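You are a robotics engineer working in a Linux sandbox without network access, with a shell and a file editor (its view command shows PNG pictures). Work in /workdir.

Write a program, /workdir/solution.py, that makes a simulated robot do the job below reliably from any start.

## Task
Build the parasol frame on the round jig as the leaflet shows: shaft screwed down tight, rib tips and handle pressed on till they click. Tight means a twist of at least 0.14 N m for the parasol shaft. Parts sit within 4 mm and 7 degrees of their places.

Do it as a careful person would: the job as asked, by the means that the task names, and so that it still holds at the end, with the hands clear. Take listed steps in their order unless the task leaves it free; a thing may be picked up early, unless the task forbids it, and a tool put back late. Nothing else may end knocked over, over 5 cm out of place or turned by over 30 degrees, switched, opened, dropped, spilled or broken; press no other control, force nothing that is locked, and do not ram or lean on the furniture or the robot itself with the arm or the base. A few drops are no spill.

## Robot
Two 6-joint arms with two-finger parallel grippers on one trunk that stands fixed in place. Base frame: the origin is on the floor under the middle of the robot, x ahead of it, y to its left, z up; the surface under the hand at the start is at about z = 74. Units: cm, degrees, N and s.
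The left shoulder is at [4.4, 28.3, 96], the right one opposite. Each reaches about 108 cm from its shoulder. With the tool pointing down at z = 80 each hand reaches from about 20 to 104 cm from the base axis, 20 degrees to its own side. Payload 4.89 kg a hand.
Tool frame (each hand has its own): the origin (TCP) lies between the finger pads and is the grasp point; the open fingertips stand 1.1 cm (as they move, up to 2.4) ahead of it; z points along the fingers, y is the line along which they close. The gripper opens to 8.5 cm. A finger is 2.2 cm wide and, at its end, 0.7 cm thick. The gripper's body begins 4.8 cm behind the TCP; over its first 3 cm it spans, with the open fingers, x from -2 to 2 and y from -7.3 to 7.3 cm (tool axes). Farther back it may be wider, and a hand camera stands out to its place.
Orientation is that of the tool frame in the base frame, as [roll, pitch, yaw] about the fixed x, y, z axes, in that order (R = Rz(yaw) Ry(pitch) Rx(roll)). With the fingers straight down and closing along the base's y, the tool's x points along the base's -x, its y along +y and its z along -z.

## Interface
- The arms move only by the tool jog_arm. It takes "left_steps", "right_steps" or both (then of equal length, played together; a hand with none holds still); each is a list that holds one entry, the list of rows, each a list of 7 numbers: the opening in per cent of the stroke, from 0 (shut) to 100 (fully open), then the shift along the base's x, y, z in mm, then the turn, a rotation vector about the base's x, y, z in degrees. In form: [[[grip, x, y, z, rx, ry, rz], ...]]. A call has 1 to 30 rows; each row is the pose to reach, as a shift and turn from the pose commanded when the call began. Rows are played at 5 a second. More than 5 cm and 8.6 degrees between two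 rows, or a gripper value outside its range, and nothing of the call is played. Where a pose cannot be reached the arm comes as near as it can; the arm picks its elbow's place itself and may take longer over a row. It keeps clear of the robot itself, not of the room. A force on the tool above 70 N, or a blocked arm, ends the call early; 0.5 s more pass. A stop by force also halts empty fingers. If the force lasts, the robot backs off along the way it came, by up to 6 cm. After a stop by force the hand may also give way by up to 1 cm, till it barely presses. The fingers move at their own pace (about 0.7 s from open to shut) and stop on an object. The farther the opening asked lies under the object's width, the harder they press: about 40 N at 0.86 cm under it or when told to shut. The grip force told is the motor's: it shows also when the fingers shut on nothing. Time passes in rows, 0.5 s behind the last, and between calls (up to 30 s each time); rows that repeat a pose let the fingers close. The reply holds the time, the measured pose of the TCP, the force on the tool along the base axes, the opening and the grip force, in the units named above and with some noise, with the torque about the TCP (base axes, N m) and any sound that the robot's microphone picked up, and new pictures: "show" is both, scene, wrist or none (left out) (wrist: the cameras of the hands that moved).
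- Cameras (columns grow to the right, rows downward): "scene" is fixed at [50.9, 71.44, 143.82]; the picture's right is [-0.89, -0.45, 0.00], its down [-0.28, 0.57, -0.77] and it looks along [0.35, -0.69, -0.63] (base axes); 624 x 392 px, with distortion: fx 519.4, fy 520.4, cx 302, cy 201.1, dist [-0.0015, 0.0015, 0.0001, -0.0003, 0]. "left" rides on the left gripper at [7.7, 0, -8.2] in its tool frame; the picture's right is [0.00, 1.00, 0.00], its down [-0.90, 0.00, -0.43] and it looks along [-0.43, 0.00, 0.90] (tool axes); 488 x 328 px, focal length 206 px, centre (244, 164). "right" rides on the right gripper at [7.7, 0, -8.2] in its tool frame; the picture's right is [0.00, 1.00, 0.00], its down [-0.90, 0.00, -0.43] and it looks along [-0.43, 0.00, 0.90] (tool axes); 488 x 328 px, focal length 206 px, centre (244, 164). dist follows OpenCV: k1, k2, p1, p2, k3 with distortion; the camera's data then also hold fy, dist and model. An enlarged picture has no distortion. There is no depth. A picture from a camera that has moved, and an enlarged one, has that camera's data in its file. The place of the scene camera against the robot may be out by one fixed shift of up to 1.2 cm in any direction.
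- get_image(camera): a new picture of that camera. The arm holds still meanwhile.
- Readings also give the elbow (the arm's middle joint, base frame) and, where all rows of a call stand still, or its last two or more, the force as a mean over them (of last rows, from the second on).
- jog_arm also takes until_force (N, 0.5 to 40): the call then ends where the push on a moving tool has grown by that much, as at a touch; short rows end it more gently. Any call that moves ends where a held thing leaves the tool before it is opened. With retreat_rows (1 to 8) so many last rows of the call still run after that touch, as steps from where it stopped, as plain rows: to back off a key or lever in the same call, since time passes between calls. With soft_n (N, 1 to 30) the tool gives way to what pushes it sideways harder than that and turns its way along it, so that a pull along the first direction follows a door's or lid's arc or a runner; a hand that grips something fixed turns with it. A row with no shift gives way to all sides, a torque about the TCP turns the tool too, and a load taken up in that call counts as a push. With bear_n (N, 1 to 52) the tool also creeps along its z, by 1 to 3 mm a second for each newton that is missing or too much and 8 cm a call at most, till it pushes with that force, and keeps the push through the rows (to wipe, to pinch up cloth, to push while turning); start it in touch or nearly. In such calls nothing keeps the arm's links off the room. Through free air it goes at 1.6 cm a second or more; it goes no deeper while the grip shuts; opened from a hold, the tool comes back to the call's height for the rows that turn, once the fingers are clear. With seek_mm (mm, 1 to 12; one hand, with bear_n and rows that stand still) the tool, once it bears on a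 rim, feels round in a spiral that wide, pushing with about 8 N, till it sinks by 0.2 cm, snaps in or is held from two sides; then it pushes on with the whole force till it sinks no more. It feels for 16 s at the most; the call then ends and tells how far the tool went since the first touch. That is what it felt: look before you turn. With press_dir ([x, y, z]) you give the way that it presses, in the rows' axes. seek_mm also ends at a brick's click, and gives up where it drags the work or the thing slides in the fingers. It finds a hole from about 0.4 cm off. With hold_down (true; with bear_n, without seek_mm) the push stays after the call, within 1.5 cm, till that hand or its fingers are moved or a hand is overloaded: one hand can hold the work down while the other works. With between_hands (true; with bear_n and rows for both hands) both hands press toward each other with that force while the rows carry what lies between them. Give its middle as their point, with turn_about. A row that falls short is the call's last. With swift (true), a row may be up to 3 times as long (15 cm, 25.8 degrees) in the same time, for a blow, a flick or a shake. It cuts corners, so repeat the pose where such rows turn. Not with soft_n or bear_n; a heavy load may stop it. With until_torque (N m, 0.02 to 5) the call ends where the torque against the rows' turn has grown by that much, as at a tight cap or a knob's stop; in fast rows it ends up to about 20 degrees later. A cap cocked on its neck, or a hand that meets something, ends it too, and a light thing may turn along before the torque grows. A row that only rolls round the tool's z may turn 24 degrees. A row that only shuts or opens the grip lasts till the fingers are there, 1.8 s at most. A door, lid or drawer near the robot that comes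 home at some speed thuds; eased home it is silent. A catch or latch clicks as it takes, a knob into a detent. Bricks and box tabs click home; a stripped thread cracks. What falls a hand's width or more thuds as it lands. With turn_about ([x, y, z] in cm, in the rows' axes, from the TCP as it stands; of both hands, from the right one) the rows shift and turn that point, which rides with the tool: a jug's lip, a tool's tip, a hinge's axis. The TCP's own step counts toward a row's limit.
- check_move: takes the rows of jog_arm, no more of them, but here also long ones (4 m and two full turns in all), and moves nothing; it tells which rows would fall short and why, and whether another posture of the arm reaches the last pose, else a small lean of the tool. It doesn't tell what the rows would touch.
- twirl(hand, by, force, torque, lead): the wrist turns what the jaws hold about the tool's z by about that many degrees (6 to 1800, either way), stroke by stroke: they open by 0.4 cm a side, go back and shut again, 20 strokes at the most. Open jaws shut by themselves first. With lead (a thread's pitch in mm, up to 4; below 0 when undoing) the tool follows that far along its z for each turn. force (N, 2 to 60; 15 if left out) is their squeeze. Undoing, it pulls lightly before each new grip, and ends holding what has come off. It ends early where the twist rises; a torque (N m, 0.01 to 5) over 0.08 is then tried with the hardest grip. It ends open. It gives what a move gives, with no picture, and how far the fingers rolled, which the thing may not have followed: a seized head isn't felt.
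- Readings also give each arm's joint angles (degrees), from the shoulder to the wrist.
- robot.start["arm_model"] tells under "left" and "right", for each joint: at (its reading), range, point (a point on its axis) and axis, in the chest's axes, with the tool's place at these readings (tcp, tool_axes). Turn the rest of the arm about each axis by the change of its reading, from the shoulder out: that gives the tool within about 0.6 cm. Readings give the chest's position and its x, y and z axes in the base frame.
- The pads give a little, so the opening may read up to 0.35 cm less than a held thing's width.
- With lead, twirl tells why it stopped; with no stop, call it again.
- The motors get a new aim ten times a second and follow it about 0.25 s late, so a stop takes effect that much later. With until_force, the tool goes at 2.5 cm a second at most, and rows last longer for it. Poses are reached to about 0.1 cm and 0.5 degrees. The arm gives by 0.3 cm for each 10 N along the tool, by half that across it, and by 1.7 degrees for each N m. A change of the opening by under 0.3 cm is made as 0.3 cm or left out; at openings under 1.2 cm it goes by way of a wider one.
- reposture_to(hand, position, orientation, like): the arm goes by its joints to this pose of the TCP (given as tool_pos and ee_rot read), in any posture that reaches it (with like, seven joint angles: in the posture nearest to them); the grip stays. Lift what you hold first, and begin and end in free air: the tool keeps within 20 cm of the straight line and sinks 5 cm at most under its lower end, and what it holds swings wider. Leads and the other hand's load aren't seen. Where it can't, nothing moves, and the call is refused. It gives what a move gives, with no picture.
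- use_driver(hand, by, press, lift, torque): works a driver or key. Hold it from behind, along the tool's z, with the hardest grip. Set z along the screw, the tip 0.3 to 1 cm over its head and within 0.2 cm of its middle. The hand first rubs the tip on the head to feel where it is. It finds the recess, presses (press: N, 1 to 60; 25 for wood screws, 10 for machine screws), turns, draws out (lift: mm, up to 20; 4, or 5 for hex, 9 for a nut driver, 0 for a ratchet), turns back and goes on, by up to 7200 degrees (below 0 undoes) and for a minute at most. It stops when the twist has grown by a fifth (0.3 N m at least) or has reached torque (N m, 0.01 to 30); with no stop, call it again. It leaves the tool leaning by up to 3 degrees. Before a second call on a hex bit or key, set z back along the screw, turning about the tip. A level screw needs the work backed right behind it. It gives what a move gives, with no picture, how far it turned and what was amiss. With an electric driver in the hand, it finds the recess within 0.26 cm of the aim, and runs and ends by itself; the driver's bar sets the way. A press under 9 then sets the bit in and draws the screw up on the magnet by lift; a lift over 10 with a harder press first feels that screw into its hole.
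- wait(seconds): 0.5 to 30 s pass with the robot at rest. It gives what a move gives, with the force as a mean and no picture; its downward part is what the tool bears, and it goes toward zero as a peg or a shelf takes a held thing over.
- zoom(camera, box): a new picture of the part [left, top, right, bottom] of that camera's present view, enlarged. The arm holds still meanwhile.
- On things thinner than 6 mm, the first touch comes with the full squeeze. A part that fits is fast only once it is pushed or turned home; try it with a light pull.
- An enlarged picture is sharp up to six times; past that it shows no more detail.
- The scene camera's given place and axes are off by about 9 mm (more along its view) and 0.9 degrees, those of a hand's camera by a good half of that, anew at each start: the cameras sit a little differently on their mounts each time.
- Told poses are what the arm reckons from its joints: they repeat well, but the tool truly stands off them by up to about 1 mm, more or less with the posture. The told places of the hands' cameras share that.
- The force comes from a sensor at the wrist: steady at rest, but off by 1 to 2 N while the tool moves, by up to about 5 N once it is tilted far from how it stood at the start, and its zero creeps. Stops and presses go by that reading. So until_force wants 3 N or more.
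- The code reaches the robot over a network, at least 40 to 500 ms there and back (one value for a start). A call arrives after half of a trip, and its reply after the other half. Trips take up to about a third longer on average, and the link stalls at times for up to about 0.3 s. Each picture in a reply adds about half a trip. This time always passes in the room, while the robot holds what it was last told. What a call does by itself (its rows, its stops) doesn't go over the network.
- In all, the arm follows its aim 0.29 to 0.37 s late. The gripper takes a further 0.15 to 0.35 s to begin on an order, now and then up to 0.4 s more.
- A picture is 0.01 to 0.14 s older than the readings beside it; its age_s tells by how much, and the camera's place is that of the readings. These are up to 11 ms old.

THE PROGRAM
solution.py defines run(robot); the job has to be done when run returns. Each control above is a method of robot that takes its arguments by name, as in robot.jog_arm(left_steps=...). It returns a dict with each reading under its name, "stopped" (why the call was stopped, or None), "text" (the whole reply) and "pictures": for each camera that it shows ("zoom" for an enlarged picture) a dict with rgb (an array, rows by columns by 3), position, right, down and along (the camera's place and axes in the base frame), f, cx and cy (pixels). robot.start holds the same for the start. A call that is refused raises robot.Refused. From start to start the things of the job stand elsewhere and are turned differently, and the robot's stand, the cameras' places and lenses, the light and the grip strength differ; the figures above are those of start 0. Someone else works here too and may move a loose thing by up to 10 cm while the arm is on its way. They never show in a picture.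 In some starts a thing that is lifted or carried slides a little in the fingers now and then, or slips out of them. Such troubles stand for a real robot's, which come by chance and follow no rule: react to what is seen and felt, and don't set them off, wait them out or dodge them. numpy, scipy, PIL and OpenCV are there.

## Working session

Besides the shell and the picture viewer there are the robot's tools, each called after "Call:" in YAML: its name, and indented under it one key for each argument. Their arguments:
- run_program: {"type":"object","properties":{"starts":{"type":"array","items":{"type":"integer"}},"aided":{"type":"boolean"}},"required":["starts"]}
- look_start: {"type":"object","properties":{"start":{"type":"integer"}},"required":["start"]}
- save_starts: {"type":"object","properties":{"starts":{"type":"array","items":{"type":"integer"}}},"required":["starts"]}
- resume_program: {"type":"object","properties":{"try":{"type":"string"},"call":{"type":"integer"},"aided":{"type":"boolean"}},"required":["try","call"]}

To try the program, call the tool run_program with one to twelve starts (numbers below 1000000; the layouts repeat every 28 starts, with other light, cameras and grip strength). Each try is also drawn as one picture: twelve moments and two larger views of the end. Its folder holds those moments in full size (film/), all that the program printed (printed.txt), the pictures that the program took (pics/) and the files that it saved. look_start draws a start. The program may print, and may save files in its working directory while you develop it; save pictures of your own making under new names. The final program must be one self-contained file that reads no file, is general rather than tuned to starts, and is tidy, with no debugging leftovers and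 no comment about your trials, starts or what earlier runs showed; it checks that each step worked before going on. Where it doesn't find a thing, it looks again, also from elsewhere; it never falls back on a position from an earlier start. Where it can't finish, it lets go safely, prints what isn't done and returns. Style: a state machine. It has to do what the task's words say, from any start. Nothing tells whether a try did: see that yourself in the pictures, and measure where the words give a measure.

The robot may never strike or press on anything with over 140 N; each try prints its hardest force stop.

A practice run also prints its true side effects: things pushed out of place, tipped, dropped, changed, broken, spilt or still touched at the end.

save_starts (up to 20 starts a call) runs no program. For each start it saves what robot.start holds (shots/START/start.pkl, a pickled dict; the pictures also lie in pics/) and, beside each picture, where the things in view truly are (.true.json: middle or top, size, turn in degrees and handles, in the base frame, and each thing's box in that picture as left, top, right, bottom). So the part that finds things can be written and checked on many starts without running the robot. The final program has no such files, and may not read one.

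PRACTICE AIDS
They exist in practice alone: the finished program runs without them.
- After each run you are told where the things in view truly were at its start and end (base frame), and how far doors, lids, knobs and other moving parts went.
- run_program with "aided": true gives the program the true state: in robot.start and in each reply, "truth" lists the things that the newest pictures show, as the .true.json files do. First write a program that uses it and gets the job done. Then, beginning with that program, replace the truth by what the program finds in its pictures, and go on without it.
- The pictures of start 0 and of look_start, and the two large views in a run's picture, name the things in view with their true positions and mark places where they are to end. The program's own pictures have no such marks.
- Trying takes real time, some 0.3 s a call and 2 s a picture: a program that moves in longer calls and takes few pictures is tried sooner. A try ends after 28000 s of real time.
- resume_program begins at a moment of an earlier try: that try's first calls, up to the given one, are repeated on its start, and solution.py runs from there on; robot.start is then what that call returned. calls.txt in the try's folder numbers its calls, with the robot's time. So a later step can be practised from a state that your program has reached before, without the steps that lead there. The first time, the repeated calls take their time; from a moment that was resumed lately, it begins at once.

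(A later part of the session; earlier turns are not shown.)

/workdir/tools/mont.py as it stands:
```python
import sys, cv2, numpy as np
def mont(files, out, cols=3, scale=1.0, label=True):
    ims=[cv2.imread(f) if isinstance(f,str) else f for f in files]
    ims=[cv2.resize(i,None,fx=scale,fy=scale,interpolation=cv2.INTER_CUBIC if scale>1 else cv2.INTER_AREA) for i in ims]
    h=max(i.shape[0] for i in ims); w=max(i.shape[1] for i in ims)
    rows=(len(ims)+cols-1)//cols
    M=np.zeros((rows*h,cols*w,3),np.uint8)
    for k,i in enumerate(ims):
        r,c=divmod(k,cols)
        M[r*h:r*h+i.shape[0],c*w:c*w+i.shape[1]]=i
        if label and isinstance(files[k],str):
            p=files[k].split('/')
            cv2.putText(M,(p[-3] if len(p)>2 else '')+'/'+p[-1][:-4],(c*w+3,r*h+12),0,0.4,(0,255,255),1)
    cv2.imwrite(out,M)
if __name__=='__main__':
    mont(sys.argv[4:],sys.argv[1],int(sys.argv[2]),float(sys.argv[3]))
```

```bash
cd /workdir && cat src/j_handling.py
```

```text
# ---------------------------------------------------------------- handling parts

HOVER_HEIGHT = 4.0
THREAD_LEAD = 0.11
SEATED_TWIST = 0.08
NEEDED_TWIST = 0.14
AIMED_TWIST = 0.28
FRAME_LIFT = 2.6
LEAFLET_SHIFT = 2.8
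NUDGE = 3.0


@dataclass(eq=False)
class Seat:
    """Where a part belongs: at `offset` in the frame of the part in the `base` seat.

    It meets the base `entry` before it is home, and a light push brings it to within `short` of home.
    A part that clicks is then pushed with `push` at the most. One that catches is tried again at places that lie
    `spacing` apart, and turned either way in steps of `swivel`.
    """
    kind: Kind
    base: object = None
    offset: np.ndarray = None
    entry: float = 0.0
    short: float = 0.0
    push: float = 0.0
    spacing: float = 0.08
    swivel: float = 0.0
    part: Thing = None

    @property
    def pose(self):
        return self.base.part.pose @ self.offset

    @property
    def axis(self):
        return self.pose[:3, 2]

    @property
    def place(self):
        return Place(self.pose, (self.entry + 0.7) * self.axis, self)

    def trial(self, attempt, round_number):
        """The pose to aim for at an attempt; each round of attempts goes farther aside."""
        aside = spiral(attempt and attempt + 6 * (round_number % 3), self.spacing)
        return self.pose @ frame(aside) @ turn(Z, self.swivel * ((attempt + 1) // 2) * (-1) ** attempt)

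    def height(self, pose):
        return (origin(pose) - origin(self.pose)) @ self.axis

    def guides(self, pose):
        """Whether a part in this pose is in the seat, if only part of the way."""
        return norm(origin(inv(self.pose) @ pose)[:2]) < 0.7 and -0.35 < self.height(pose) < self.entry

    def holds(self, pose, clicked):
        """Whether a part in this pose is home."""
        allowed = 0.35 + self.short if not self.push else 0.35 if clicked else self.short / 2
        return self.guides(pose) and self.height(pose) < allowed and angle_between(pose[:3, 2], self.axis) < 7


def close_up(thing, centre, radius):
    """Some points of a thing, drawn in to within `radius` of a centre."""
    offsets = apply(thing.pose, thing.kind.points[::max(len(thing.kind.points) // 25, 1)]) - centre
    return centre + unit(offsets) * np.minimum(norm(offsets, axis=1, keepdims=True), radius)


def spiral(count, spacing):
    """The count-th of evenly spread points round the origin of the x-y plane."""
    return origin(turn(Z, 137.5 * count) @ shift(spacing * np.sqrt(count)))


def reach_in(arm, target):
    if arm.line(target, step=0.45, until_force=2 * TOUCH):
        raise Trouble(f"the {arm.side} hand met something before it was in place")
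    arm.settle(target)


def take(arm, part, grasp, target):
    """Grips a part with the tool at `target`. Close above a surface, the fingers go down to it first."""
    width = grasp.station.width
    pads = balls(moved(target, hand_solids(width)[:2]))
    gap = gaps(arm.cell.scenery(part), pads[:, :3] - 0.45 * Z, pads[:, 3]).min() + 0.45
    if gap < 0.42:
        reach_in(arm, shift(z=0.45 - gap) @ target)
        arm.line(shift(z=-0.4 - gap) @ target, step=0.07, until_force=TOUCH)
        growth = fingertip(width) - fingertip(width + PLAY)
        if growth > 0.05:
            arm.line(arm.pose @ shift(z=-growth))
    else:
        reach_in(arm, target)
    arm.grip(width - grasp.station.squeeze)
    if not (arm.gripping and -0.5 < arm.width - width < 0.25):
        found = arm.width
        arm.grip(width + PLAY)
        raise Trouble(f"the fingers closed to {found:.2f} cm on the {part.kind.name}, which is {width} cm wide")
    offset, rotation = difference(inv(arm.pose) @ target, frame())
    arm.load, arm.station = part, grasp.station
    arm.hold = frame(offset * [1, 0, 1]) @ turn(Y, rotation[1]) @ inv(grasp.pose)


def check_hold(arm):
    if not arm.gripping:
        raise Trouble(f"the {arm.load.kind.name} has left the fingers")


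def same_hold(hold, other):
    return within(inv(hold), inv(other), 1.2, 7)


def draw_out(arm, way):
    stopped = arm.line(frame(way) @ arm.pose, step=0.5, until_force=5 * TOUCH)
    check_hold(arm)
    if stopped:
        name = arm.load.kind.name
        let_go(arm)
        raise Trouble(f"the {name} does not come free")


def let_go(arm):
    """Opens the fingers and draws them back."""
    arm.load = arm.offer = None
    arm.grip(max(arm.width, arm.station.width) + PLAY)
    arm.line(arm.pose @ shift(z=-APPROACH), step=0.9)


def measure_hold(arm, views, marks=(), trust=0.04):
    """Finds how the part sits in the fingers and how the marks stand. A hold that has not changed gains by `trust`."""
    part, pivot = arm.load, arm.pose @ shift(z=1.5)

    def fit(pose, slack=SLID, credit=0.0, others=()):
        guesses = [Guess(part.kind, pose, slack, pivot, arm.cell.scenery(part))]
        guesses += [Guess(mark.kind, mark.pose, mark.kind.wobble, mark.pose, arm.cell.scenery(mark)) for mark in others]
        refine(guesses, views, 0.5, drift=0.1)
        return guesses[0].rating + credit - angle_between(pose[:3, 2], part.pose[:3, 2]) / 2500, guesses

    fits = [fit(part.pose, HELD_FAST, trust, marks), fit(part.pose, SLID, 0, marks)]
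    poses = [part.pose @ about(part.kind.middle, turn(X, angle)) @ lookalike
             for angle in (0, 180) for lookalike in (frame(), *part.kind.lookalikes)]
    if fits[1][1][0].support < 0.7:
        poses += [pivot @ shift(x, 0, z) @ turn(Y, pitch) @ inv(pivot) @ part.pose
                  for x, z in ((0, 0), (-0.9, 0), (0.9, 0), (0, 0.9)) for pitch in (-45, -32, -20, -10, 0, 10, 20, 32, 45)]
        poses += [part.pose @ shift(z=-sag) for sag in np.arange(0.8, part.kind.radius, 0.8)]
    fits.append(fit(max(map(fit, poses), key=itemgetter(0))[1][0].pose, SLID, -0.03, marks))
    held, *guesses = max(fits, key=itemgetter(0))[1]
    if held.support < 0.42:
        raise Trouble(f"the {part.kind.name} is not seen in the fingers")
    arm.hold = inv(arm.pose) @ part.kind.spun_like(held.pose, part.pose)
    for mark, guess in zip(marks, guesses):
        if mark.kind is not JIG and guess.support > 0.4:
            mark.pose = guess.pose
    part.pose = arm.pose @ arm.hold


def inspect_hold(arm):
    """Looks at the held part with both hand cameras, to find how it sits in the fingers."""
    part = arm.load
    check_hold(arm)
    points = close_up(part, part.middle, 10)
    points = np.vstack([points, points - 2 * Z])
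    own = arm.picture(points)
    avoid = [unit(part.middle - origin(own.pose)), arm.pose[:3, 0], arm.pose[:3, 2]]
    measure_hold(arm, [own, arm.other.watch(points, arm.cell.scenery(part) + arm.solids, avoid)])


def feel_in(arm, seat, target):
    """Leads the held part into its seat, for which the tool is at `target`; tells whether it went in."""
    for height in sorted({max(seat.entry - 1.5, 0), 0.8 * (seat.entry > 4), 0}, reverse=True):
        if arm.line(frame((height - 0.3) * seat.axis) @ target, step=0.12, until_force=TOUCH + 1):
            break
    check_hold(arm)
    return seat.height(arm.load.pose) < max(seat.short + 0.35, min(seat.entry / 3, 0.8))


def press_home(arm, seat):
    """Pushes the held part on, a little at a time, till it has clicked and bears on its seat."""
    start, rest = arm.pose, arm.force
    push = depth = 0.0
    while push < (3 * TOUCH if arm.cell.clicks else seat.push) and depth < seat.short + 0.9:
        if arm.line(frame(-(depth + 0.15) * seat.axis) @ start):
            break
        push, depth = (arm.force - rest) @ seat.axis, (origin(start) - origin(arm.pose)) @ seat.axis
    for _ in range(3):
        if (push := (arm.force - rest) @ seat.axis) > TOUCH:
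            arm.line(frame(0.018 * push * seat.axis) @ arm.pose)


def back_off(arm):
    """Draws the hand a little away from whatever it is close to."""
    solids = arm.cell.obstacles(arm)
    if arm.room(arm.joints[None], solids)[0] > 0.6:
        return
    back = -arm.pose[:3, 2]
    poses = frame(np.multiply.outer([1, 2, 3], unit(np.array([back, back + Z, Z])))) @ arm.pose
    joints = inverse(arm.sign, poses)
    rooms = [arm.room(way, solids).sum() if np.isfinite(way).all() else -np.inf for way in joints.swapaxes(0, 1)]
    arm.line(poses[-1, np.argmax(rooms)], step=0.45, until_force=3 * TOUCH)


def plan_shove(arm, thing, point, way, distance):
    """The cost and the first and last tool pose of the best stroke that slides a thing along a way.

    The fingertips start just before a point of the thing, with their lowest corner at its height.
    """
    tips = apply(ATTITUDES, corners((-1.1, 1.1), (-0.9, 0.9), [0]))
    offsets = tips[..., 2].min(1, keepdims=True) * Z + ((tips @ way).max(1, keepdims=True) + 0.7) * way
    tools = frame(point - offsets) @ ATTITUDES @ shift(z=-fingertip(0))
    poses = [tools @ shift(z=-APPROACH)] + [frame(share * (distance + 0.7) * way) @ tools for share in (0, 0.5, 1)]
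    joints = inverse(arm.sign, np.array(poses))
    costs = strain(joints).max(0) + np.abs(lean(tools) - 30) / 20 + np.abs(tools[:, :3, 1] @ way) - tools[:, :3, 2] @ way
    order = np.argsort(costs)[:min(np.isfinite(costs).sum(), 600)]
    solids = arm.cell.scenery(thing) + arm.other.parked
    for postures, more in zip(joints, (thing.solids, thing.solids, [], [])):
        if len(order):
            order = order[arm.clearance(postures[order], solids + more, 0) > 0.1]
    for i in order[:10]:
        lengths = np.arange(0, 2, 0.1)
        touching = arm.clearance(inverse(arm.sign, frame(np.outer(lengths, way)) @ tools[i]), thing.solids, 0) < 0
        last = frame((lengths[touching.argmax()] + distance) * way) @ tools[i]
        if touching.any() and strain(inverse(arm.sign, last)) < 6:
            return costs[i], tools[i], last
    return np.inf, None, None


def shove(cell, thing, strokes, distance, force):
    """Slides a thing with shut fingers, by the first of the strokes (point, way) that a hand can make, if any."""
    for point, way in strokes:
        plans = [(*plan_shove(arm, thing, point, way, distance), arm) for arm in cell.arms]
        cost, first, last, arm = min(plans, key=itemgetter(0))
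        if np.isfinite(cost):
            arm.other.park()
            arm.opening = 0
            arm.travel(first @ shift(z=-APPROACH))
            reach_in(arm, first)
            arm.line(last, step=0.25, until_force=force)
            arm.line(first)
            arm.line(first @ shift(z=-APPROACH))
            thing.pose = frame(distance * way) @ thing.pose
            return True
    return False


def push_back(cell, leaflet):
    """Slides the leaflet backward, with the fingertips low on its middle."""
    strokes = [(apply(leaflet.pose @ SHEET, [0, 0, height]), leaflet.pose[:3, 0]) for height in (2, 5.5)]
    return shove(cell, leaflet, strokes, LEAFLET_SHIFT, 4 * TOUCH)


def push_free(cell, part):
    """Slides a part a little toward where there is more room to take it."""
    body, solids, rated = carried(part.kind, part.pose), cell.scenery(part), []
    bottom = apply(part.pose, part.kind.points)[:, 2].min()
    for way, (*centre, radius) in zip(ring(1, 0, 60), cell.random.choice(body[body[:, 3] > 0], 60)):
        path = body[:, :3] + 0.3 * Z + np.multiply.outer([0.5, 1], NUDGE * way)[:, None]
        blocked, goal = -gaps(solids, path, body[:, 3], cap=0).min(), part.middle + NUDGE * way
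        room = gaps(solids, goal + np.outer([4, 8], Z), 0, cap=8).sum()
        point = np.append((centre - radius * way)[:2], max(bottom + 0.17, centre[2] - 0.5))
        if goal[0] > cell.table[0][0] + 4:
            rated.append((8 * blocked + 2 * way[0] - room + norm(centre - part.middle) / 4, point, way))
    return shove(cell, part, [stroke for _, *stroke in sorted(rated, key=itemgetter(0))], NUDGE, 1.5 * TOUCH)


def begin_stroke(cell, shaft, station, least, span, lift=0.0):
    """Puts an open hand round a station of the shaft where it can turn it farthest clockwise, up to `span`.

    Returns the arm and the tool poses of that stroke.
    """
    angles, best = np.arange(360, -360, -6), (-np.inf, None, None)
    for arm, tilt in itertools.product(cell.arms, range(-70, 71, 10)):
        grasp = grasp_pose(station, tilt)
        body = balls(moved(grasp, hand_solids(station.width)[4:]))
        if gaps(SHAFT.solids, body[:, :3], body[:, 3]).min() < 0.7:
            continue
        tools = shaft.pose @ turn(Z, angles) @ grasp
        joints = inverse(arm.sign, np.stack([tools, tools @ shift(z=-APPROACH), shift(z=lift) @ tools]))
        costs = strain(joints).max(0)
        good = costs < 5
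        if good.any():
            good[good] = arm.clearance(joints[:2, good], cell.scenery(shaft), station.width + 2 * PLAY).min(0) > 0.3
        good[1:] &= np.abs(np.diff(joints[0], axis=0)).max(1) < 14
        for first in np.flatnonzero(good):
            count = np.argmin(np.r_[good[first:first + span // 6 + 1], False])
            merit = 50 * count / span - costs[first:first + count].mean() - abs(tilt) / 60
            if 6 * count > least and merit > best[0]:
                best = merit, arm, tools[first:first + count]
    if best[1] is None:
        raise Trouble("no hand has room to turn the shaft")
    _, arm, tools = best
    arm.other.park()
    arm.opening, arm.station = station.width + 2 * PLAY, station
    arm.travel(tools[0] @ shift(z=-APPROACH))
    reach_in(arm, tools[0])
    return arm, tools


def twist_felt(arm, shaft):
    """The torque on the tool about the shaft's axis in N m, as the mean of a few readings."""
    torques = []
    for _ in range(3):
        arm.cell.call("wait", seconds=0.5)
        torques.append(arm.reading("moment") + np.cross(origin(arm.pose) - origin(shaft.pose), arm.force) / 100)
    return np.mean(torques, 0) @ shaft.pose[:3, 2]


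def ease_off(arm, shaft):
    """Opens the fingers round the shaft; returns the twist that this takes off it."""
    loaded = twist_felt(arm, shaft)
    arm.grip(arm.station.width + 2 * PLAY)
    return loaded - twist_felt(arm, shaft)


def run_down(cell, shaft):
    """Screws the shaft down by its rod, which slips in the fingers before the thread can come to harm."""
    arm, tools = begin_stroke(cell, shaft, SHAFT.stations[-1], 30, 200)
    turns, firm_strokes = (len(tools) - 1) / 60, 0
    for _ in range(int(10 / turns)):
        arm.grip(0)
        arm.play(frame(np.outer(np.linspace(0, -THREAD_LEAD * turns, len(tools)), Z)) @ tools)
        firm_strokes += ease_off(arm, shaft) > SEATED_TWIST
        if firm_strokes == 2:
            return let_go(arm)
        arm.play(tools[::-1])
    raise Trouble("the shaft turns without seating")


def tighten(cell, shaft):
    """Turns the shaft on by its nut, in small steps; returns the twist that it took."""
    arm, tools = begin_stroke(cell, shaft, Station(shift(z=2.8), 2.0), 30, 60)
    tools = about(origin(shaft.pose), turn(shaft.pose[:3, 2], -np.arange(0, 6 * len(tools) - 5, 3))) @ tools[0]
    for _ in range(5):
        rest = twist_felt(arm, shaft)
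        arm.grip(0)
        for step in range(1, len(tools)):
            arm.jog([tools[step]] * 3, tools[step - 1])
            if twist_felt(arm, shaft) - rest > AIMED_TWIST:
                break
        felt = ease_off(arm, shaft)
        if felt > (NEEDED_TWIST + AIMED_TWIST) / 2:
            break
        arm.play(tools[step::-1])
    let_go(arm)
    return felt


def turn_frame(cell, shaft, things):
    """Lifts the frame by its shaft and sets it back one fork farther clockwise; the poses of `things` turn along."""
    arm, tools = begin_stroke(cell, shaft, Station(shift(z=9.2), 1.0), 60, 60, FRAME_LIFT)
    up = shift(z=FRAME_LIFT)
    arm.grip(0)
    arm.line(up @ tools[0], step=0.3)
    arm.play(up @ tools.repeat(2, axis=0))
    for thing in things:
        thing.pose = about(things[0].middle, turn(Z, -60)) @ thing.pose
    for attempt in range(15):
        target = frame(spiral(attempt, 0.08)) @ tools[-1]
        arm.settle(up @ target)
        arm.line(shift(z=-0.3) @ target, step=0.12, until_force=TOUCH + 2)
        if origin(arm.pose)[2] < origin(target)[2] + 0.7:
            return let_go(arm)
    raise Trouble("the frame does not go back into the jig")
```

```bash
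cd /workdir && cat runs/022_start88/printed.txt | head -60; grep -n "HOVER" runs/022_start88/trace.txt | head -30
```

```text
HOVER: the right arm stopped on its way: stopped in row 2 (right hand): the force on the tool changed by as much as was asked; the commanded pose now lies on the row's line, as far along as the tool got
HOVER: the right arm stopped on its way: stopped in row 2 (right hand): the force on the tool changed by as much as was asked; the commanded pose now lies on the row's line, as far along as the tool got
PICK: the runner is not where it was seen
PLAN: a rib is not in sight
PLAN: a rib is not in sight
PLAN: a rib is not in sight
PLAN: a rib is not in sight
PLAN: a rib is not in sight
PLAN: a rib is not in sight
PLAN: a rib is not in sight
Not done: rib, runner, handle, rib tip, rib tip, rib tip, rib tip, rib tip, rib tip
t 2021.1 calls 812 cpu 216 MB 420
95:HOVER call 78 t 214.1
129:HOVER call 99 t 274.8
169:HOVER call 121 t 339.2
218:HOVER call 152 t 416.2
264:HOVER call 180 t 483.1
305:HOVER call 203 t 540.5
321:HOVER call 210 t 558.2
338:HOVER call 218 t 577.1
380:HOVER call 242 t 642.4
415:HOVER call 263 t 704.1
457:HOVER call 287 t 777.1
500:HOVER call 312 t 848.0
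537:HOVER call 335 t 927.4
```

```bash
cd /workdir && sed -n 285,470p runs/022_start88/trace.txt | cut -c1-210
```

```text
  fit rib sup 0.83 seen 0.91 d [ 0.01 -0.01 -0.06  0.11 -0.04 -0.04]
  hold d [-0.01 -0.02 -0.02  0.03  0.2   0.04]
     192 l 21 uf [92.28, 3.1, 80.5] F [-0.5, -0.8, -0.1] M [-0.08, 0.02, 0.03] w 0.4 39.9  stopped in row 20 (left hand): the force on the tool changed by as muc
CHECK call 192 t 516.4
     193 l 3  [92.28, 3.11, 80.5] F [-0.3, -0.4, -1.0] M [-0.05, 0.01, 0.04] w 1.28 0.0  
     194 l 7  [92.23, 5.16, 84.13] F [0.2, -1.3, -1.0] M [0.05, 0.06, -0.02] w 1.28 0.0  
     195 zoom left pic 65
     196 zoom right pic 66
  fit rib sup 0.89 seen 1.62 d [ 0.05  0.01 -0.06  0.36 -0.24  0.19]
PLAN call 196 t 520.3
  leg right rib w 0.4 c 1.5 lean 40.0 40.0 [78.66 20.18 75.36] [93.8  -3.23 77.83]
PICK call 196 t 520.3
     197 l 21  [41.98, 30.1, 105.96] F [-0.3, -0.3, -0.1] M [0.03, -0.03, -0.01] w 1.28 0.0  
     198 r 14  [81.65, 21.5, 86.56] F [0.5, 1.7, 0.3] M [-0.18, 0.07, -0.16] w 1.28 0.1  
     199 r 9  [79.1, 20.0, 81.2] F [1.0, 1.6, -0.2] M [-0.2, 0.11, -0.16] w 1.28 0.1  
     200 zoom right pic 67
  fit rib sup 0.93 seen 0.86 d [ 0.12  0.04 -0.01 -0.01 -0.03 -0.09]
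     201 r 12 uf [81.53, 18.63, 77.9] F [0.8, 2.2, 0.2] M [-0.25, 0.09, -0.21] w 1.28 0.0  
     202 r 3  [81.53, 18.64, 77.91] F [0.8, 1.9, 0.5] M [-0.22, 0.13, -0.19] w 0.4 39.6  
     203 r 9 uf [81.57, 18.66, 81.47] F [1.0, 1.5, -0.4] M [-0.2, 0.11, -0.15] w 0.4 40.3  
HOVER call 203 t 540.5
     204 r 9 uf [88.49, 11.84, 89.7] F [0.3, 2.3, 0.0] M [-0.26, 0.09, -0.14] w 0.4 39.8  
     205 r 7 uf [89.35, 11.19, 89.55] F [0.9, 4.1, 0.6] M [-0.15, 0.1, -0.05] w 0.4 39.9  stopped in row 2 (right hand): the force on the tool changed by as muc
     206 r 5  [88.44, 11.73, 89.55] F [0.8, 1.3, 0.1] M [-0.13, 0.11, -0.08] w 0.4 39.7  
  !! the right arm stopped on its way: stopped in row 2 (right hand): the force on the tool changed by as much as was asked; the commanded pose now lies on the row's line, as far along as the tool got
RECOVER call 206 t 550.3
INSPECT call 206 t 550.3
     207 zoom right pic 68
     208 l 15  [76.42, 34.87, 107.47] F [-0.3, -0.3, -0.9] M [-0.07, 0.0, 0.02] w 1.28 0.0  
     209 l 14  [88.92, 27.18, 98.84] F [-0.4, -2.3, -1.7] M [-0.11, 0.02, 0.05] w 1.28 0.1  
     210 zoom left pic 69
  fit rib sup 0.86 seen 1.23 d [ 0.   -0.01 -0.01  0.05 -0.26 -0.1 ]
  fit rib sup 0.90 seen 1.23 d [-0.21 -0.    0.08  0.09  0.06 -0.08]
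  fit rib sup 0.90 seen 1.23 d [-0.01 -0.    0.01  0.07  0.01  0.01]
  hold d [ 0.   -0.01 -0.01  0.05 -0.26 -0.1 ]
PLAN call 210 t 558.2
HOVER call 210 t 558.2
     211 l 11  [73.96, 30.3, 109.42] F [0.5, -1.4, -2.1] M [-0.1, 0.1, -0.07] w 1.28 0.0  
     212 l 18  [41.99, 29.98, 105.97] F [0.0, -0.3, -0.2] M [0.04, 0.05, 0.0] w 1.28 0.0  
     213 r 12 uf [89.06, 11.37, 89.41] F [0.5, 3.4, 0.9] M [-0.15, 0.11, -0.08] w 0.4 40.0  stopped in row 2 (right hand): the force on the tool changed by as muc
     214 r 4  [88.4, 11.6, 89.36] F [0.5, 1.8, -0.4] M [-0.23, 0.07, -0.11] w 0.4 39.9  
  !! the right arm stopped on its way: stopped in row 2 (right hand): the force on the tool changed by as much as was asked; the commanded pose now lies on the row's line, as far along as the tool got
RECOVER call 214 t 569.2
INSPECT call 214 t 569.2
     215 zoom right pic 70
     216 l 17  [73.95, 32.04, 110.8] F [0.0, -0.7, -1.1] M [-0.06, 0.04, -0.03] w 1.28 0.0  
     217 l 12  [88.82, 27.03, 98.66] F [-0.2, -2.2, -2.0] M [-0.15, 0.03, 0.03] w 1.28 0.1  
     218 zoom left pic 71
  fit rib sup 0.88 seen 1.24 d [-0.01 -0.02  0.02  0.05  0.16 -0.07]
  fit rib sup 0.89 seen 1.23 d [-0.17 -0.01  0.09  0.08  0.35 -0.05]
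  fit rib sup 0.90 seen 1.23 d [-0.01 -0.    0.    0.07  0.01  0.01]
  hold d [-0.01 -0.02  0.02  0.05  0.16 -0.07]
PLAN call 218 t 577.1
HOVER call 218 t 577.1
     219 l 12  [76.83, 30.1, 107.16] F [0.2, -1.4, -2.2] M [-0.06, 0.05, -0.03] w 1.28 0.0  
     220 l 17  [42.0, 30.01, 106.01] F [0.2, 0.1, -0.1] M [-0.03, 0.04, 0.0] w 1.28 0.1  
     221 r 12 uf [96.53, -1.67, 86.26] F [-0.4, 1.1, 1.1] M [-0.22, 0.05, -0.09] w 0.4 39.5  
     222 zoom right pic 72
     223 l 20  [88.9, 12.97, 96.04] F [-0.4, -3.1, -2.3] M [-0.03, -0.12, 0.2] w 1.28 0.0  
     224 zoom left pic 73
  fit rib sup 0.92 seen 1.21 d [-0.01 -0.    0.    0.01 -0.06  0.05]
  fit rib sup 0.93 seen 1.20 d [-0.14  0.01  0.07  0.03  0.08  0.07]
  fit rib sup 0.93 seen 1.20 d [-0.01  0.01  0.01  0.04  0.01  0.01]
  hold d [-0.01 -0.    0.    0.01 -0.06  0.05]
INSERT call 224 t 598.2
     225 l 20  [42.03, 30.0, 105.99] F [-0.2, -0.1, 0.1] M [0.02, -0.01, -0.01] w 1.28 0.0  
     226 r 6 uf [96.55, -1.64, 82.24] F [-0.3, 0.9, 1.3] M [-0.21, 0.09, -0.06] w 0.4 40.0  
     227 zoom right pic 74
     228 l 20  [87.68, 12.34, 92.15] F [-0.2, -3.5, -1.7] M [0.05, -0.08, 0.24] w 1.28 0.0  
     229 zoom left pic 75
  fit rib sup 0.84 seen 0.75 d [-0.01  0.01  0.02  0.04  0.33 -0.19]
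  fit jig sup 0.83 seen 0.21 d [ 0.  0. -0. -0.  0.  0.]
  fit crown sup 0.80 seen 0.84 d [-0.03 -0.    0.01 -0.15 -0.07 -0.32]
  fit rib sup 0.85 seen 0.76 d [-0.12  0.01  0.03  0.02  0.54 -0.26]
  fit rib sup 0.85 seen 0.78 d [ 0.08 -0.02 -0.04 -0.01  0.05 -0.11]
  hold d [-0.01  0.01  0.02  0.04  0.33 -0.19]
     230 r 3  [96.46, -1.57, 82.27] F [-0.2, 0.4, 1.4] M [-0.13, 0.1, -0.02] w 0.4 39.9  
     231 r 21 uf [96.53, -1.6, 80.39] F [-0.2, 1.0, 2.5] M [-0.23, 0.13, -0.07] w 0.4 39.6  stopped in row 20 (right hand): the force on the tool changed by as mu
CHECK call 231 t 618.8
     232 r 3  [96.53, -1.6, 80.39] F [-0.5, 1.1, 1.3] M [-0.22, 0.04, -0.11] w 1.28 0.0  
     233 r 7  [94.23, -2.93, 83.63] F [-0.5, 0.6, 0.9] M [-0.13, 0.04, -0.06] w 1.28 0.0  
     234 zoom left pic 76
     235 zoom right pic 77
  fit rib sup 0.90 seen 1.47 d [-0.17  0.12  0.11  0.42  0.12  0.1 ]
PLAN call 235 t 622.4
  leg left rib w 0.4 c 0.4 lean 10.0 10.0 [81.65 25.67 75.37] [90.72 -5.   77.82]
PICK call 235 t 622.4
     236 r 22  [41.98, -29.98, 106.0] F [0.4, 0.7, 0.4] M [-0.1, 0.06, 0.01] w 1.28 0.1  
     237 l 14  [95.68, 22.86, 87.86] F [0.1, -1.3, -0.4] M [0.19, 0.03, 0.01] w 1.28 0.0  
     238 l 9  [88.89, 21.67, 82.36] F [0.5, 0.6, 0.0] M [-0.09, 0.09, 0.02] w 1.28 0.0  
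     239 zoom left pic 78
  fit rib sup 0.93 seen 0.95 d [-0.03 -0.05 -0.    0.    0.    0.33]
     240 l 12 uf [88.21, 22.04, 78.2] F [-0.3, 0.2, -0.1] M [-0.03, -0.04, 0.0] w 1.28 0.0  
     241 l 3  [88.21, 22.04, 78.21] F [-0.4, 0.3, 0.0] M [-0.04, -0.02, -0.01] w 0.4 39.6  
     242 l 9 uf [88.19, 22.04, 81.69] F [-0.2, 0.4, -0.4] M [-0.06, -0.01, -0.02] w 0.4 40.0  
HOVER call 242 t 642.4
INSERT call 242 t 642.4
     243 l 15 uf [90.65, 17.84, 88.8] F [-0.1, -0.1, -1.2] M [0.04, -0.01, -0.03] w 0.4 40.0  
     244 l 11 uf [88.91, 6.0, 88.07] F [-0.4, -0.5, -0.4] M [0.09, -0.04, 0.0] w 0.4 39.6  
     245 l 9 uf [83.25, -8.11, 86.55] F [0.1, -0.6, -0.5] M [0.1, 0.03, 0.02] w 0.4 40.3  
     246 l 6 uf [84.16, -8.72, 82.56] F [0.1, -0.8, -0.1] M [0.13, 0.05, 0.03] w 0.4 39.7  
     247 zoom left pic 79
     248 r 18  [81.91, -30.45, 104.39] F [-0.7, -0.4, 1.4] M [-0.04, -0.07, -0.02] w 1.28 0.0  
     249 r 12  [87.53, -24.74, 104.08] F [-0.8, -0.9, 2.1] M [-0.1, -0.08, -0.03] w 1.28 0.1  
     250 zoom right pic 80
  fit rib sup 0.73 seen 0.93 d [-0.    0.05 -0.01  0.02 -0.08 -0.09]
  fit jig sup 0.77 seen 0.35 d [ 0.  0.  0.  0.  0. -0.]
  fit crown sup 0.96 seen 1.21 d [ 0.   -0.   -0.    0.07  0.05  0.1 ]
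  fit rib sup 0.73 seen 0.93 d [-0.02  0.05 -0.01  0.02 -0.09 -0.08]
  fit rib sup 0.73 seen 0.93 d [ 0.01  0.03  0.06  0.02  0.06 -0.03]
  hold d [-0.    0.05 -0.01  0.02 -0.08 -0.09]
     251 l 21 uf [84.23, -8.7, 80.68] F [0.2, -1.1, 0.0] M [0.15, 0.03, 0.01] w 0.4 40.2  stopped in row 20 (left hand): the force on the tool changed by as muc
CHECK call 251 t 677.3
     252 l 3  [84.22, -8.7, 80.67] F [0.0, -0.9, 0.0] M [0.13, 0.01, 0.01] w 1.28 0.0  
     253 l 7  [83.56, -9.04, 84.8] F [-0.1, -0.9, -0.1] M [0.14, -0.01, 0.01] w 1.28 0.1  
     254 zoom left pic 81
     255 zoom right pic 82
  fit rib sup 0.80 seen 1.86 d [-0.07  0.01 -0.04  0.31  0.07 -0.04]
PLAN call 255 t 681.1
  leg left rib w 0.4 c 0.8 lean 40.0 40.0 [84.63 31.07 75.37] [93.8  -5.01 77.83]
PICK call 255 t 681.1
     256 r 9  [86.93, -27.55, 107.9] F [-0.3, 0.2, 0.7] M [-0.09, -0.01, 0.0] w 1.28 0.0  
     257 r 21  [41.95, -30.04, 105.99] F [0.6, 0.2, 0.4] M [-0.05, 0.1, 0.01] w 1.28 0.2  
     258 l 15  [84.73, 12.4, 86.06] F [0.4, -2.0, -0.5] M [0.29, 0.05, 0.07] w 1.28 0.1  
     259 l 13  [85.36, 30.73, 81.33] F [1.0, -3.4, -1.6] M [0.34, 0.02, 0.18] w 1.28 0.1  
     260 zoom left pic 83
  fit rib sup 0.84 seen 0.86 d [ 0.07 -0.   -0.01 -0.01 -0.03 -0.08]
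     261 l 12 uf [87.75, 29.33, 78.09] F [0.2, -2.8, -0.4] M [0.29, 0.02, 0.18] w 1.28 0.1  
     262 l 3  [87.75, 29.32, 78.1] F [0.7, -2.9, -0.3] M [0.32, 0.06, 0.16] w 0.4 39.8  
     263 l 9 uf [87.77, 29.3, 81.6] F [0.1, -3.1, -1.8] M [0.29, -0.08, 0.18] w 0.4 39.6  
HOVER call 263 t 704.1
     264 l 10 uf [93.87, 27.16, 87.03] F [-0.7, -3.1, -1.1] M [0.39, -0.13, 0.21] w 0.4 39.1  
     265 l 14 uf [96.8, -6.77, 86.46] F [0.2, -2.7, -1.4] M [0.25, -0.02, 0.15] w 0.4 39.9  
     266 zoom left pic 84
     267 r 20  [88.78, -21.25, 96.07] F [-1.2, -0.3, 1.9] M [-0.22, 0.08, -0.06] w 1.28 0.0  
     268 zoom right pic 85
  fit rib sup 0.88 seen 1.26 d [-0.    0.01 -0.   -0.06 -0.12  0.06]
  fit rib sup 0.88 seen 1.26 d [-0.05  0.01  0.02 -0.11 -0.11  0.05]
  fit rib sup 0.88 seen 1.26 d [-0.    0.01  0.   -0.09  0.   -0.01]
  hold d [-0.    0.01 -0.   -0.06 -0.12  0.06]
INSERT call 268 t 729.3
     269 r 20  [42.01, -30.02, 105.94] F [0.4, 0.6, 0.7] M [-0.11, 0.07, 0.01] w 1.28 0.1  
     270 l 6 uf [96.85, -6.75, 82.47] F [0.1, -3.3, -0.5] M [0.35, 0.03, 0.22] w 0.4 40.1  
     271 zoom left pic 86
     272 r 20  [87.49, -20.37, 92.28] F [-1.2, -0.2, 2.5] M [-0.29, 0.11, -0.07] w 1.28 0.1  
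     273 zoom right pic 87
  fit rib sup 0.82 seen 0.78 d [-0.01 -0.04  0.02  0.02  0.13 -0.04]
  fit jig sup 0.68 seen 0.19 d [ 0.    0.01 -0.   -0.    0.   -0.  ]
  fit crown sup 0.81 seen 0.85 d [ 0.03  0.02 -0.   -0.05  0.2  -0.2 ]
  fit rib sup 0.82 seen 0.78 d [-0.04 -0.05  0.03  0.01  0.19 -0.03]
  fit rib sup 0.82 seen 0.78 d [ 0.03 -0.04  0.04  0.01 -0.01 -0.03]
  hold d [-0.01 -0.04  0.02  0.02  0.13 -0.04]
     274 l 21 uf [96.88, -6.75, 80.59] F [0.1, -2.6, -0.5] M [0.28, 0.02, 0.17] w 0.4 40.1  stopped in row 20 (left hand): the force on the tool changed by as muc
CHECK call 274 t 748.5
     275 l 3  [96.88, -6.75, 80.59] F [0.0, -2.6, -0.7] M [0.28, 0.0, 0.17] w 1.28 0.0  
     276 l 7  [94.58, -5.46, 83.82] F [0.1, -2.5, -1.4] M [0.23, -0.08, 0.14] w 1.28 0.1  
     277 zoom left pic 88
     278 zoom right pic 89
  fit rib sup 0.80 seen 1.47 d [-0.04 -0.04 -0.01 -0.4  -0.18  0.04]
PLAN call 278 t 752.4
  leg left rib w 0.4 c 0 lean 10.0 10.0 [83.14 28.36 75.36] [90.72 -3.22 77.83]
PICK call 278 t 752.4
     279 r 20  [41.99, -30.05, 106.0] F [0.8, 0.1, 0.8] M [-0.04, 0.1, 0.0] w 1.28 0.1  
     280 l 16  [93.46, 11.22, 90.58] F [0.1, -1.4, -0.9] M [0.21, 0.0, 0.04] w 1.28 0.1  
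     281 l 12  [90.88, 16.4, 88.14] F [0.4, -0.3, -0.5] M [0.06, 0.05, -0.01] w 1.28 0.1  
     282 l 13  [88.24, 25.59, 81.91] F [0.2, 0.1, -0.1] M [0.01, 0.04, -0.01] w 1.28 0.1  
     283 zoom left pic 90
  fit rib sup 0.97 seen 0.59 d [-0.13 -0.02  0.    0.01  0.01  0.16]
     284 l 12 uf [87.43, 25.97, 77.76] F [-0.4, -0.1, 0.4] M [0.03, -0.05, 0.01] w 1.28 0.0  
     285 l 3  [87.43, 26.0, 77.77] F [0.0, 0.4, -0.3] M [-0.04, 0.03, 0.02] w 1.28 0.0  
     286 l 3  [87.43, 26.0, 77.78] F [0.2, 0.3, -0.3] M [-0.03, 0.04, 0.02] w 0.4 38.9  
     287 l 9 uf [87.45, 26.01, 81.3] F [0.3, 0.5, -0.9] M [-0.06, 0.09, -0.02] w 0.4 39.2  
HOVER call 287 t 777.1
     288 l 10 uf [89.66, 22.35, 84.25] F [-0.1, 0.2, -0.9] M [-0.01, 0.04, -0.02] w 0.4 39.1  
     289 l 14 uf [82.97, 5.94, 85.55] F [0.3, 0.3, -0.3] M [-0.04, 0.06, -0.02] w 0.4 39.0  
     290 l 17 uf [86.35, -0.74, 86.12] F [0.2, -0.5, -0.7] M [0.07, 0.05, 0.0] w 0.4 39.2  
     291 zoom left pic 91
     292 r 20  [72.86, -14.36, 92.33] F [-1.4, -0.2, 1.9] M [-0.26, 0.1, -0.09] w 1.28 0.0  
     293 zoom right pic 92
  fit rib sup 0.92 seen 1.51 d [ 0.   -0.    0.01  0.1   0.17  0.01]
  fit rib sup 0.91 seen 1.50 d [ 0.06 -0.   -0.04  0.18  0.14  0.03]
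  fit rib sup 0.91 seen 1.50 d [ 0.01 -0.   -0.    0.17 -0.    0.05]
  hold d [ 0.   -0.    0.01  0.1   0.17  0.01]
INSERT call 293 t 798.8
     294 r 20  [42.03, -29.98, 106.0] F [0.1, 0.6, 0.2] M [-0.09, 0.03, 0.01] w 1.28 0.3  
     295 l 6 uf [86.34, -0.72, 82.15] F [0.1, -0.4, -0.1] M [0.08, 0.04, 0.0] w 0.4 39.1  
```

```bash
cd /workdir && cat src/g_motion.py
```

```text
# ---------------------------------------------------------------- moving the arms

TOUCH = 4.0
TRAVEL_MARGIN = 2.2
ARM_MARGIN = 3.0
PASSING_MARGIN = 0.8
VIEW_DIRECTIONS = (turn(Z, np.arange(0, 360, 15)) @ turn(Y, 180 - np.array([6, 20, 33, 46, 58, 70, 82]))[:, None]).reshape(-1, 4, 4)
VIEW_ROLLS = turn(Z, np.arange(0, 360, 30))
ATTITUDES = (VIEW_DIRECTIONS[:, None] @ VIEW_ROLLS).reshape(-1, 4, 4)


class Arm:
    """One arm with its gripper; `load` is the thing it holds and `hold` that thing's pose in the tool frame.

    While the other arm works it waits at `home`, or at the pose `offer` if it holds its load out to be taken.
    """

    def __init__(self, cell, side):
        self.cell, self.side, self.sign = cell, side, 1 if side == "right" else -1
        self.opening = min(self.width, STROKE)
        self.load = self.hold = self.station = self.offer = None
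        self.home = shift(42, -30 * self.sign, 106) @ DOWN
        self.lens = Lens()
        self.first_view = View(cell.readings["pictures"][side], self.lens, self.solids)
        self.camera = inv(self.pose) @ self.first_view.told

    def reading(self, name):
        return np.array(self.cell.readings[f"{self.side}_{name}"], float)

    @property
    def pose(self):
        return frame(self.reading("tool_pos"), Rotation.from_euler("xyz", self.reading("ee_rot"), True).as_matrix())

    @property
    def joints(self):
        return np.delete(self.reading("joint angles"), 2)

    @property
    def width(self):
        return float(self.reading("gripper_width"))

    @property
    def force(self):
        return self.reading("wrist_force")

    @property
    def gripping(self):
        return self.width > self.opening + 0.1 and self.reading("grip_force") > 5

    @property
    def other(self):
        return self.cell.left if self is self.cell.right else self.cell.right

    @property
    def solids(self):
        return moved(self.pose, hand_solids(self.width)) + [capsule(*link) for link in forward(self.sign, self.joints)[1]]

    @property
    def waiting(self):
        return self.home if self.offer is None else self.offer

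    @property
    def margin(self):
        return ARM_MARGIN if self.offer is None else PASSING_MARGIN

    @property
    def parked(self):
        """The room that the arm takes up while it waits."""
        links = forward(self.sign, inverse(self.sign, self.waiting))[1]
        hand = hand_solids(STROKE if self.offer is None else self.width)
        return grown(moved(self.waiting, hand) + [capsule(*link) for link in links], self.margin)

    def clearance(self, joints, solids, width, cargo=None):
        """Smallest distance of arm, hand and cargo (balls in the tool frame) from the solids, for each posture."""
        pose, links = forward(self.sign, joints)
        hand = hand_balls(round(width, 1))
        hand = hand if cargo is None else np.vstack([hand, cargo])
        centres = [apply(pose, hand[:, :3])] + [np.linspace(a, b, 7, axis=-2) for a, b, _ in links]
        radii = np.concatenate([hand[:, 3]] + [np.full(7, radius + 1) for *_, radius in links])
        return gaps(solids, np.concatenate(centres, -2), radii).min(-1)

    def room(self, joints, solids):
        if self.load is None:
            return self.clearance(joints, solids, self.opening)
        return self.clearance(joints, solids, self.width, carried(self.load.kind, self.hold))

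    def jog(self, poses, start=None, **options):
        """Plays poses as rows; returns why the call stopped early, or None."""
        offsets, turns = difference(np.asarray(poses), self.pose if start is None else start)
        rows = np.column_stack([np.full(len(offsets), 100 * self.opening / STROKE), 10 * offsets, turns])
        return self.cell.call("jog_arm", **{f"{self.side}_steps": [rows.tolist()]}, **options)["stopped"]

    def grip(self, opening):
        self.opening = float(np.clip(opening, 0, STROKE))
        self.jog([self.pose] * 3)

    def line(self, target, step=1.5, rest=2, **options):
        """Goes straight to a pose at `step` cm a row, and stays there for `rest` rows."""
        start = self.pose
        offset, rotation = difference(target, start)
        count = int(np.clip(np.ceil(max(norm(offset) / step, norm(rotation) / 6)), 1, 30 - rest))
        shares = np.minimum(np.arange(1, count + rest + 1) / count, 1)
        return self.jog([about(origin(start), twist(share * np.r_[offset, rotation])) @ start for share in shares],
                        **options)

    def settle(self, target):
        """Takes out what is left of the distance to a pose in free air."""
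        for _ in range(3):
            offset, rotation = difference(target, self.pose)
            if norm(offset) < 0.08 and norm(rotation) < 0.5:
                return
            self.line(target)

    def play(self, poses):
        """Goes through any number of poses, a row for each, and comes to rest at the last.

        A held part may have slid in the fingers, so the arm feels for a touch and draws the part back from it.
        """
        poses = np.array([self.pose, *poses, poses[-1], poses[-1]])
        guard = {"until_force": 2 * TOUCH} if self.load else {}
        for first in range(1, len(poses), 30):
            if stopped := self.jog(poses[first:first + 30], poses[first - 1], **guard):
                if self.load and self.gripping:
                    offsets, turns = difference(poses, self.pose)
                    reached = (norm(offsets, axis=1) + norm(turns, axis=1) / 2).argmin()
                    self.line(poses[max(reached - 1, 0)], step=0.5)
                raise Trouble(f"the {self.side} arm stopped on its way: {stopped}")

    def sweep(self, goal):
        """Turns the joints evenly to a posture, easing in and out."""
        path = np.linspace(self.joints, goal, 120)
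        poses = forward(self.sign, path)[0]
        offsets, turns = difference(poses[1:], poses[:-1])
        effort = np.maximum.reduce([norm(offsets, axis=1) / 4.2, norm(turns, axis=1) / 7.5,
                                    np.abs(np.diff(path, axis=0)).max(1) / 9 + 1e-6])
        effort = np.r_[0, np.cumsum(effort)]
        speeds = np.r_[0.4, np.ones(int(np.ceil(effort[-1]))), 0.6, 0.25]
        shares = np.interp(np.cumsum(speeds) / speeds.sum() * effort[-1], effort, np.linspace(0, 1, 120))
        self.play(forward(self.sign, path[0] + np.outer(shares, goal - path[0]))[0])

    def detours(self, ends):
        """Postures above, behind, beside and between two postures."""
        random = self.cell.random
        poses = [self.home]
        for end in forward(self.sign, ends)[0]:
            homeward = unit((origin(self.home) - origin(end)) * [1, 1, 0])
            poses += [frame(up * Z + back * homeward) @ end for up in (0, 2.5, 5, 9, 15, 24) for back in (0, 5, 12, 24)][1:]
            poses += [end @ shift(z=-back) for back in (5, 12)]
            poses += [about(origin(end), twist(random.normal([0, 0, 6, 0, 0, 0], [5, 5, 4, 12, 12, 12]))) @ end for _ in range(30)]
        between = forward(self.sign, np.linspace(*ends, 100))[0]
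        postures = inverse(self.sign, np.vstack([poses, frame(random.normal([0, 0, 5], [8, 8, 5], (100, 3))) @ between]))
        postures = postures[np.isfinite(postures[:, 0])]
        a, b = random.choice(postures, (2, 100))
        return np.vstack([postures, a + (b - a) * (0.7 * random.random((100, 1)) + 0.3 * random.random(a.shape))])

    def drop(self, joints):
        """How far a held part would fall from each posture, given that near the table's edge it may reach the floor."""
        if self.load is None:
            return np.zeros(len(joints))
        (front, _, level), (_, left, _) = self.cell.table
        x, y, z = apply(forward(self.sign, joints)[0] @ self.hold, self.load.kind.middle).T
        return z - level + level * ramp(np.minimum(x - front, left - y), 9, -2) ** 3

    def route(self, goal, margin=TRAVEL_MARGIN):
        """Postures that lead to the goal clear of everything known, by a roadmap that is checked lazily.

        A held part is kept low over the table and away from its edge.
        """
        solids = self.cell.obstacles(self)
        nodes = np.array([self.joints, goal])
        room = self.room(nodes, solids)
        if room[1] < -0.3:
            return None
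        detours = self.detours(nodes)
        spare = self.room(detours, solids)
        nodes, room = np.vstack([nodes, detours[spare > margin]]), np.r_[room, spare[spare > margin]]
        lengths, drops = norm((nodes[:, None] - nodes) * JOINT_LEVER, axis=-1), self.drop(nodes)
        costs = 12 + lengths * (1 + (drops[:, None] + drops) / 16)
        checked = np.zeros(costs.shape, bool)
        while checked.sum() < 400:
            before, way = dijkstra(costs, indices=0, return_predecessors=True)[1], [1]
            if before[1] < 0:
                break
            while way[0] != 0:
                way.insert(0, before[way[0]])
            unchecked = [edge for edge in zip(way, way[1:]) if not checked[edge]]
            if not unchecked:
                return nodes[way[1:]]
            for i, j in unchecked:
                checked[i, j] = True
                shares = np.linspace(0, 1, int(lengths[i, j] / 1.3) + 5)
                path = nodes[i] + np.outer(shares, nodes[j] - nodes[i])
                gain = margin * lengths[i, j] / 30 * shares
                lack = np.minimum(np.minimum(room[i] + gain, room[j] + gain[::-1]) - 0.15, margin) - self.room(path, solids)
                if lack.max() < 0:
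                    costs[i, j] = 12 + lengths[i, j] * (1 + self.drop(path).mean() / 8)
                else:
                    away = norm((nodes - path[lack.argmax()]) * JOINT_LEVER, axis=1)
                    passing = np.sqrt(np.abs(away[:, None] + away - lengths) * lengths / 2)
                    costs *= 1 + 0.12 * np.exp(-passing / 6) * ~checked
                    costs[i, j] = 0
        return self.route(goal, margin / 2) if margin > 0.6 else None

    def follow(self, way):
        for posture in way:
            if np.abs(posture - self.joints).max() > 0.5:
                self.sweep(posture)

    def way_to(self, target):
        goal = inverse(self.sign, target)
        return self.route(goal) if np.isfinite(goal[0]) else None

    def travel(self, target):
        if (way := self.way_to(target)) is None:
            self.cell.mishaps.append(target)
            raise Trouble(f"the {self.side} arm has no free way to {origin(target).round()}")
        self.follow(way)

    def park(self):
        """Goes to the waiting pose; if the other arm is in the way, that goes first."""
        if not within(self.pose, self.waiting, 0.5, 2):
            if self.way_to(self.waiting) is None:
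                self.other.travel(self.other.waiting)
            self.travel(self.waiting)

    def picture(self, points=None):
        """A new view from where the hand is, enlarged to show just the points if any are given."""
        if points is None:
            return View(self.cell.call("get_image", camera=self.side)["pictures"][self.side], self.lens, self.solids + self.other.solids)
        first = self.first_view
        size = np.array(first.raw.shape[1::-1])
        pixels = np.clip(first.pixels(apply(first.told @ inv(self.pose @ self.camera), points)), 0, size)
        half = size / 2 * np.clip(((np.ptp(pixels, axis=0) * 1.2 + 24) / size).max(), 1 / 6, 1)
        middle = np.clip((pixels.min(0) + pixels.max(0)) / 2, half, size - half)
        box = np.rint([*(middle - half), *(middle + half)]).astype(int).tolist()
        picture = self.cell.call("zoom", camera=self.side, box=box)["pictures"]["zoom"]
        return View(picture, self.lens, self.solids + self.other.solids)

    def face(self, target, distances, wish, aim=(-14, 0, 0)):
        """Brings the camera to where it faces a point; `wish` gives the cost of camera poses [place, roll].

        The camera is turned by `aim` from there, so that the point shows clear of the fingers.
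        """
        places = np.concatenate([frame(target) @ VIEW_DIRECTIONS @ shift(z=-distance) for distance in distances])
        cameras = places[:, None] @ VIEW_ROLLS @ twist(np.r_[0.0, 0, 0, aim])
        tools = cameras @ inv(self.camera)
        joints = inverse(self.sign, tools)
        costs = wish(cameras) + strain(joints) / 3 + np.nan_to_num(norm((joints - self.joints) * JOINT_LEVER, axis=-1)) / 90
        order = np.argsort(costs, axis=None)[:min(np.isfinite(costs).sum(), 2400)]
        solids, failures = self.cell.obstacles(self), 0
        for batch in np.array_split(order, 40):
            clear = batch[self.room(joints.reshape(-1, 6)[batch], solids) > TRAVEL_MARGIN] if len(batch) else []
            if len(clear) and failures < 3:
                way = self.route(joints.reshape(-1, 6)[clear[0]])
                if way is not None:
                    return self.follow(way)
                failures += 1
        raise Trouble(f"the {self.side} camera finds no place to look from")

    def watch(self, points, solids, avoid):
        """An enlarged view of points from a new place, where the solids hide few of them and not along what to avoid."""
        def wish(cameras):
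            rays = origin(cameras[:, :1]) - points.mean(0)
            covered = hidden(solids, origin(cameras[:, :1]), points + 0.3 * unit(rays)).mean(1, keepdims=True)
            return (7 * covered + 2.5 * ((unit(rays) @ np.transpose(avoid)) ** 2).sum(-1) + norm(rays, axis=-1) / 25
                    + 1.2 * (norm(origin(cameras) - origin(self.pose @ self.camera), axis=-1) < 11))

        self.face(points.mean(0), (22, 29, 38, 50), wish)
        return self.picture(points)


class Cell:
    """The robot with its latest readings, and what is known of the things round it."""

    def __init__(self, robot):
        self.robot, self.readings = robot, dict(robot.start)
        self.left, self.right = self.arms = Arm(self, "left"), Arm(self, "right")
        self.table, self.furniture, self.things = None, [], []
        self.clicks, self.mishaps = 0, []
        self.random = np.random.default_rng(0)

    def call(self, control, **arguments):
        reply = getattr(self.robot, control)(**arguments)
        self.readings.update(reply)
        self.clicks += any(sound in str(reply.get("heard")) for sound in ("snap", "click"))
        for arm in self.arms:
            if arm.load:
                arm.load.pose = arm.pose @ arm.hold
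        return reply

    @property
    def holder(self):
        return next((arm for arm in self.arms if arm.load and arm.offer is None), None)

    def scenery(self, *without):
        return self.furniture + [solid for thing in self.things if thing not in without for solid in thing.solids]

    def obstacles(self, arm, *without):
        return self.scenery(arm.load, *without) + grown(arm.other.solids, arm.other.margin)
```

```bash
cd /workdir && cat dev/off.py | head -80; cat tools/sf.py; python3 tools/sf.py 2 1.5 022_start88 "68 69 70 71"
```

```text
import glob,pickle,sys,time,json
for f in sorted(glob.glob('/workdir/src/*.py')): exec(compile(open(f).read(),f,'exec'))
sys.path.insert(0,'/workdir/tools')
from mont import mont
np.set_printoptions(precision=2,suppress=True,linewidth=200)
KINDS={k.name:k for k in (JIG,*INVENTORY)}
class Lazy:
    def __init__(s,run,D): s.run,s.D=run,D
    def __len__(s): return len(s.D['log'])
    def __getitem__(s,i):
        if isinstance(i,slice): return [s[j] for j in range(*i.indices(len(s)))]
        D=s.D; l=dict(D['log'][i])
        if 'img' in l:
            n,a,b=l['img']; f=open(f'/workdir/runs/{s.run}/{n}','rb'); f.seek(a); l['rgb']=cv2.imdecode(np.frombuffer(f.read(b),'u1'),1)
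        elif 'rgb' not in l: l['rgb']=np.zeros((328,488,3),'u1')
        class Rb: start=dict(D['start'],**l['read'])
        c=Cell(Rb); v=View(l,Lens(*l['lens']),c.left.solids+c.right.solids); v.tag=l['tag']; v.side=l['side']; v.read=l['read']; v.cell=c; v.call=l.get('call'); v.truth=l.get('truth')
        v.things=[Thing(KINDS[n],p) for n,p in l['things'] if n in KINDS]; return v
def load(run):
    D=pickle.load(open(f'/workdir/runs/{run}/log.pkl','rb')); return D,Lazy(run,D)
def show(v,gs=(),s=1,reach=.2,label=''):
    im=cv2.resize((255*np.clip(v.rgb[...,::-1]/230,0,1)**.8).astype('u1'),None,fx=s,fy=s,interpolation=cv2.INTER_CUBIC)
    for g in gs:
        if isinstance(g,Thing): g=Guess(g.kind,g.pose,RESTING,around=[x for t in gs if t is not g for x in moved(t.pose,t.kind.solids)])
        P,F,O,_=g.edges(v,np.zeros(3),reach)
        for p,f,o in zip(P,F,O):
            cv2.circle(im,tuple(np.round((v.pixels(p)+.5)*s-.5).astype(int).tolist()),1 if s>1 else 0,(0,255,255) if o==o else (255,0,255),-1)
            if o==o and s>1: cv2.circle(im,tuple(np.round((v.pixels(p+o*f)+.5)*s-.5).astype(int).tolist()),0,(255,255,0))
    if v.pose[2,1]>0: im=im[::-1,::-1].copy()
    cv2.putText(im,label,(3,14*s),0,.5*s,(255,255,255),s)
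    return im
def six(M): return np.r_[origin(M),rotation_vector(M[:3,:3])]
def truths(n):
    T={}
    for f in glob.glob(f'/workdir/shots/{n%28}/pics/*.true.json'):
        for t in json.load(open(f))['things']: T[t['name'],tuple(t['centre'])]=t
    return list(T.values())
# sf.py cols scale RUN "idx" [RUN "idx" ...] : logged views with their final fits
exec(open('/workdir/dev/off.py').read())
ims=[]
for run,idx in zip(sys.argv[3::2],sys.argv[4::2]):
    D,V=load(run); L=D['log']
    for i in map(int,idx.split()):
        f=L[i].get('fits') or L[min(i+1,len(L)-1)].get('fits') or [[]]
        ims.append(show(V[i],[Thing(KINDS[n],p) for n,p in f[-1 if L[i]['tag']!='pick' else 0]],2,label=f'{run[-2:]}/{i} {V[i].tag} {V[i].side}'))
mont(ims,'/workdir/tmp/m.png',int(sys.argv[1]),float(sys.argv[2])/2)
```

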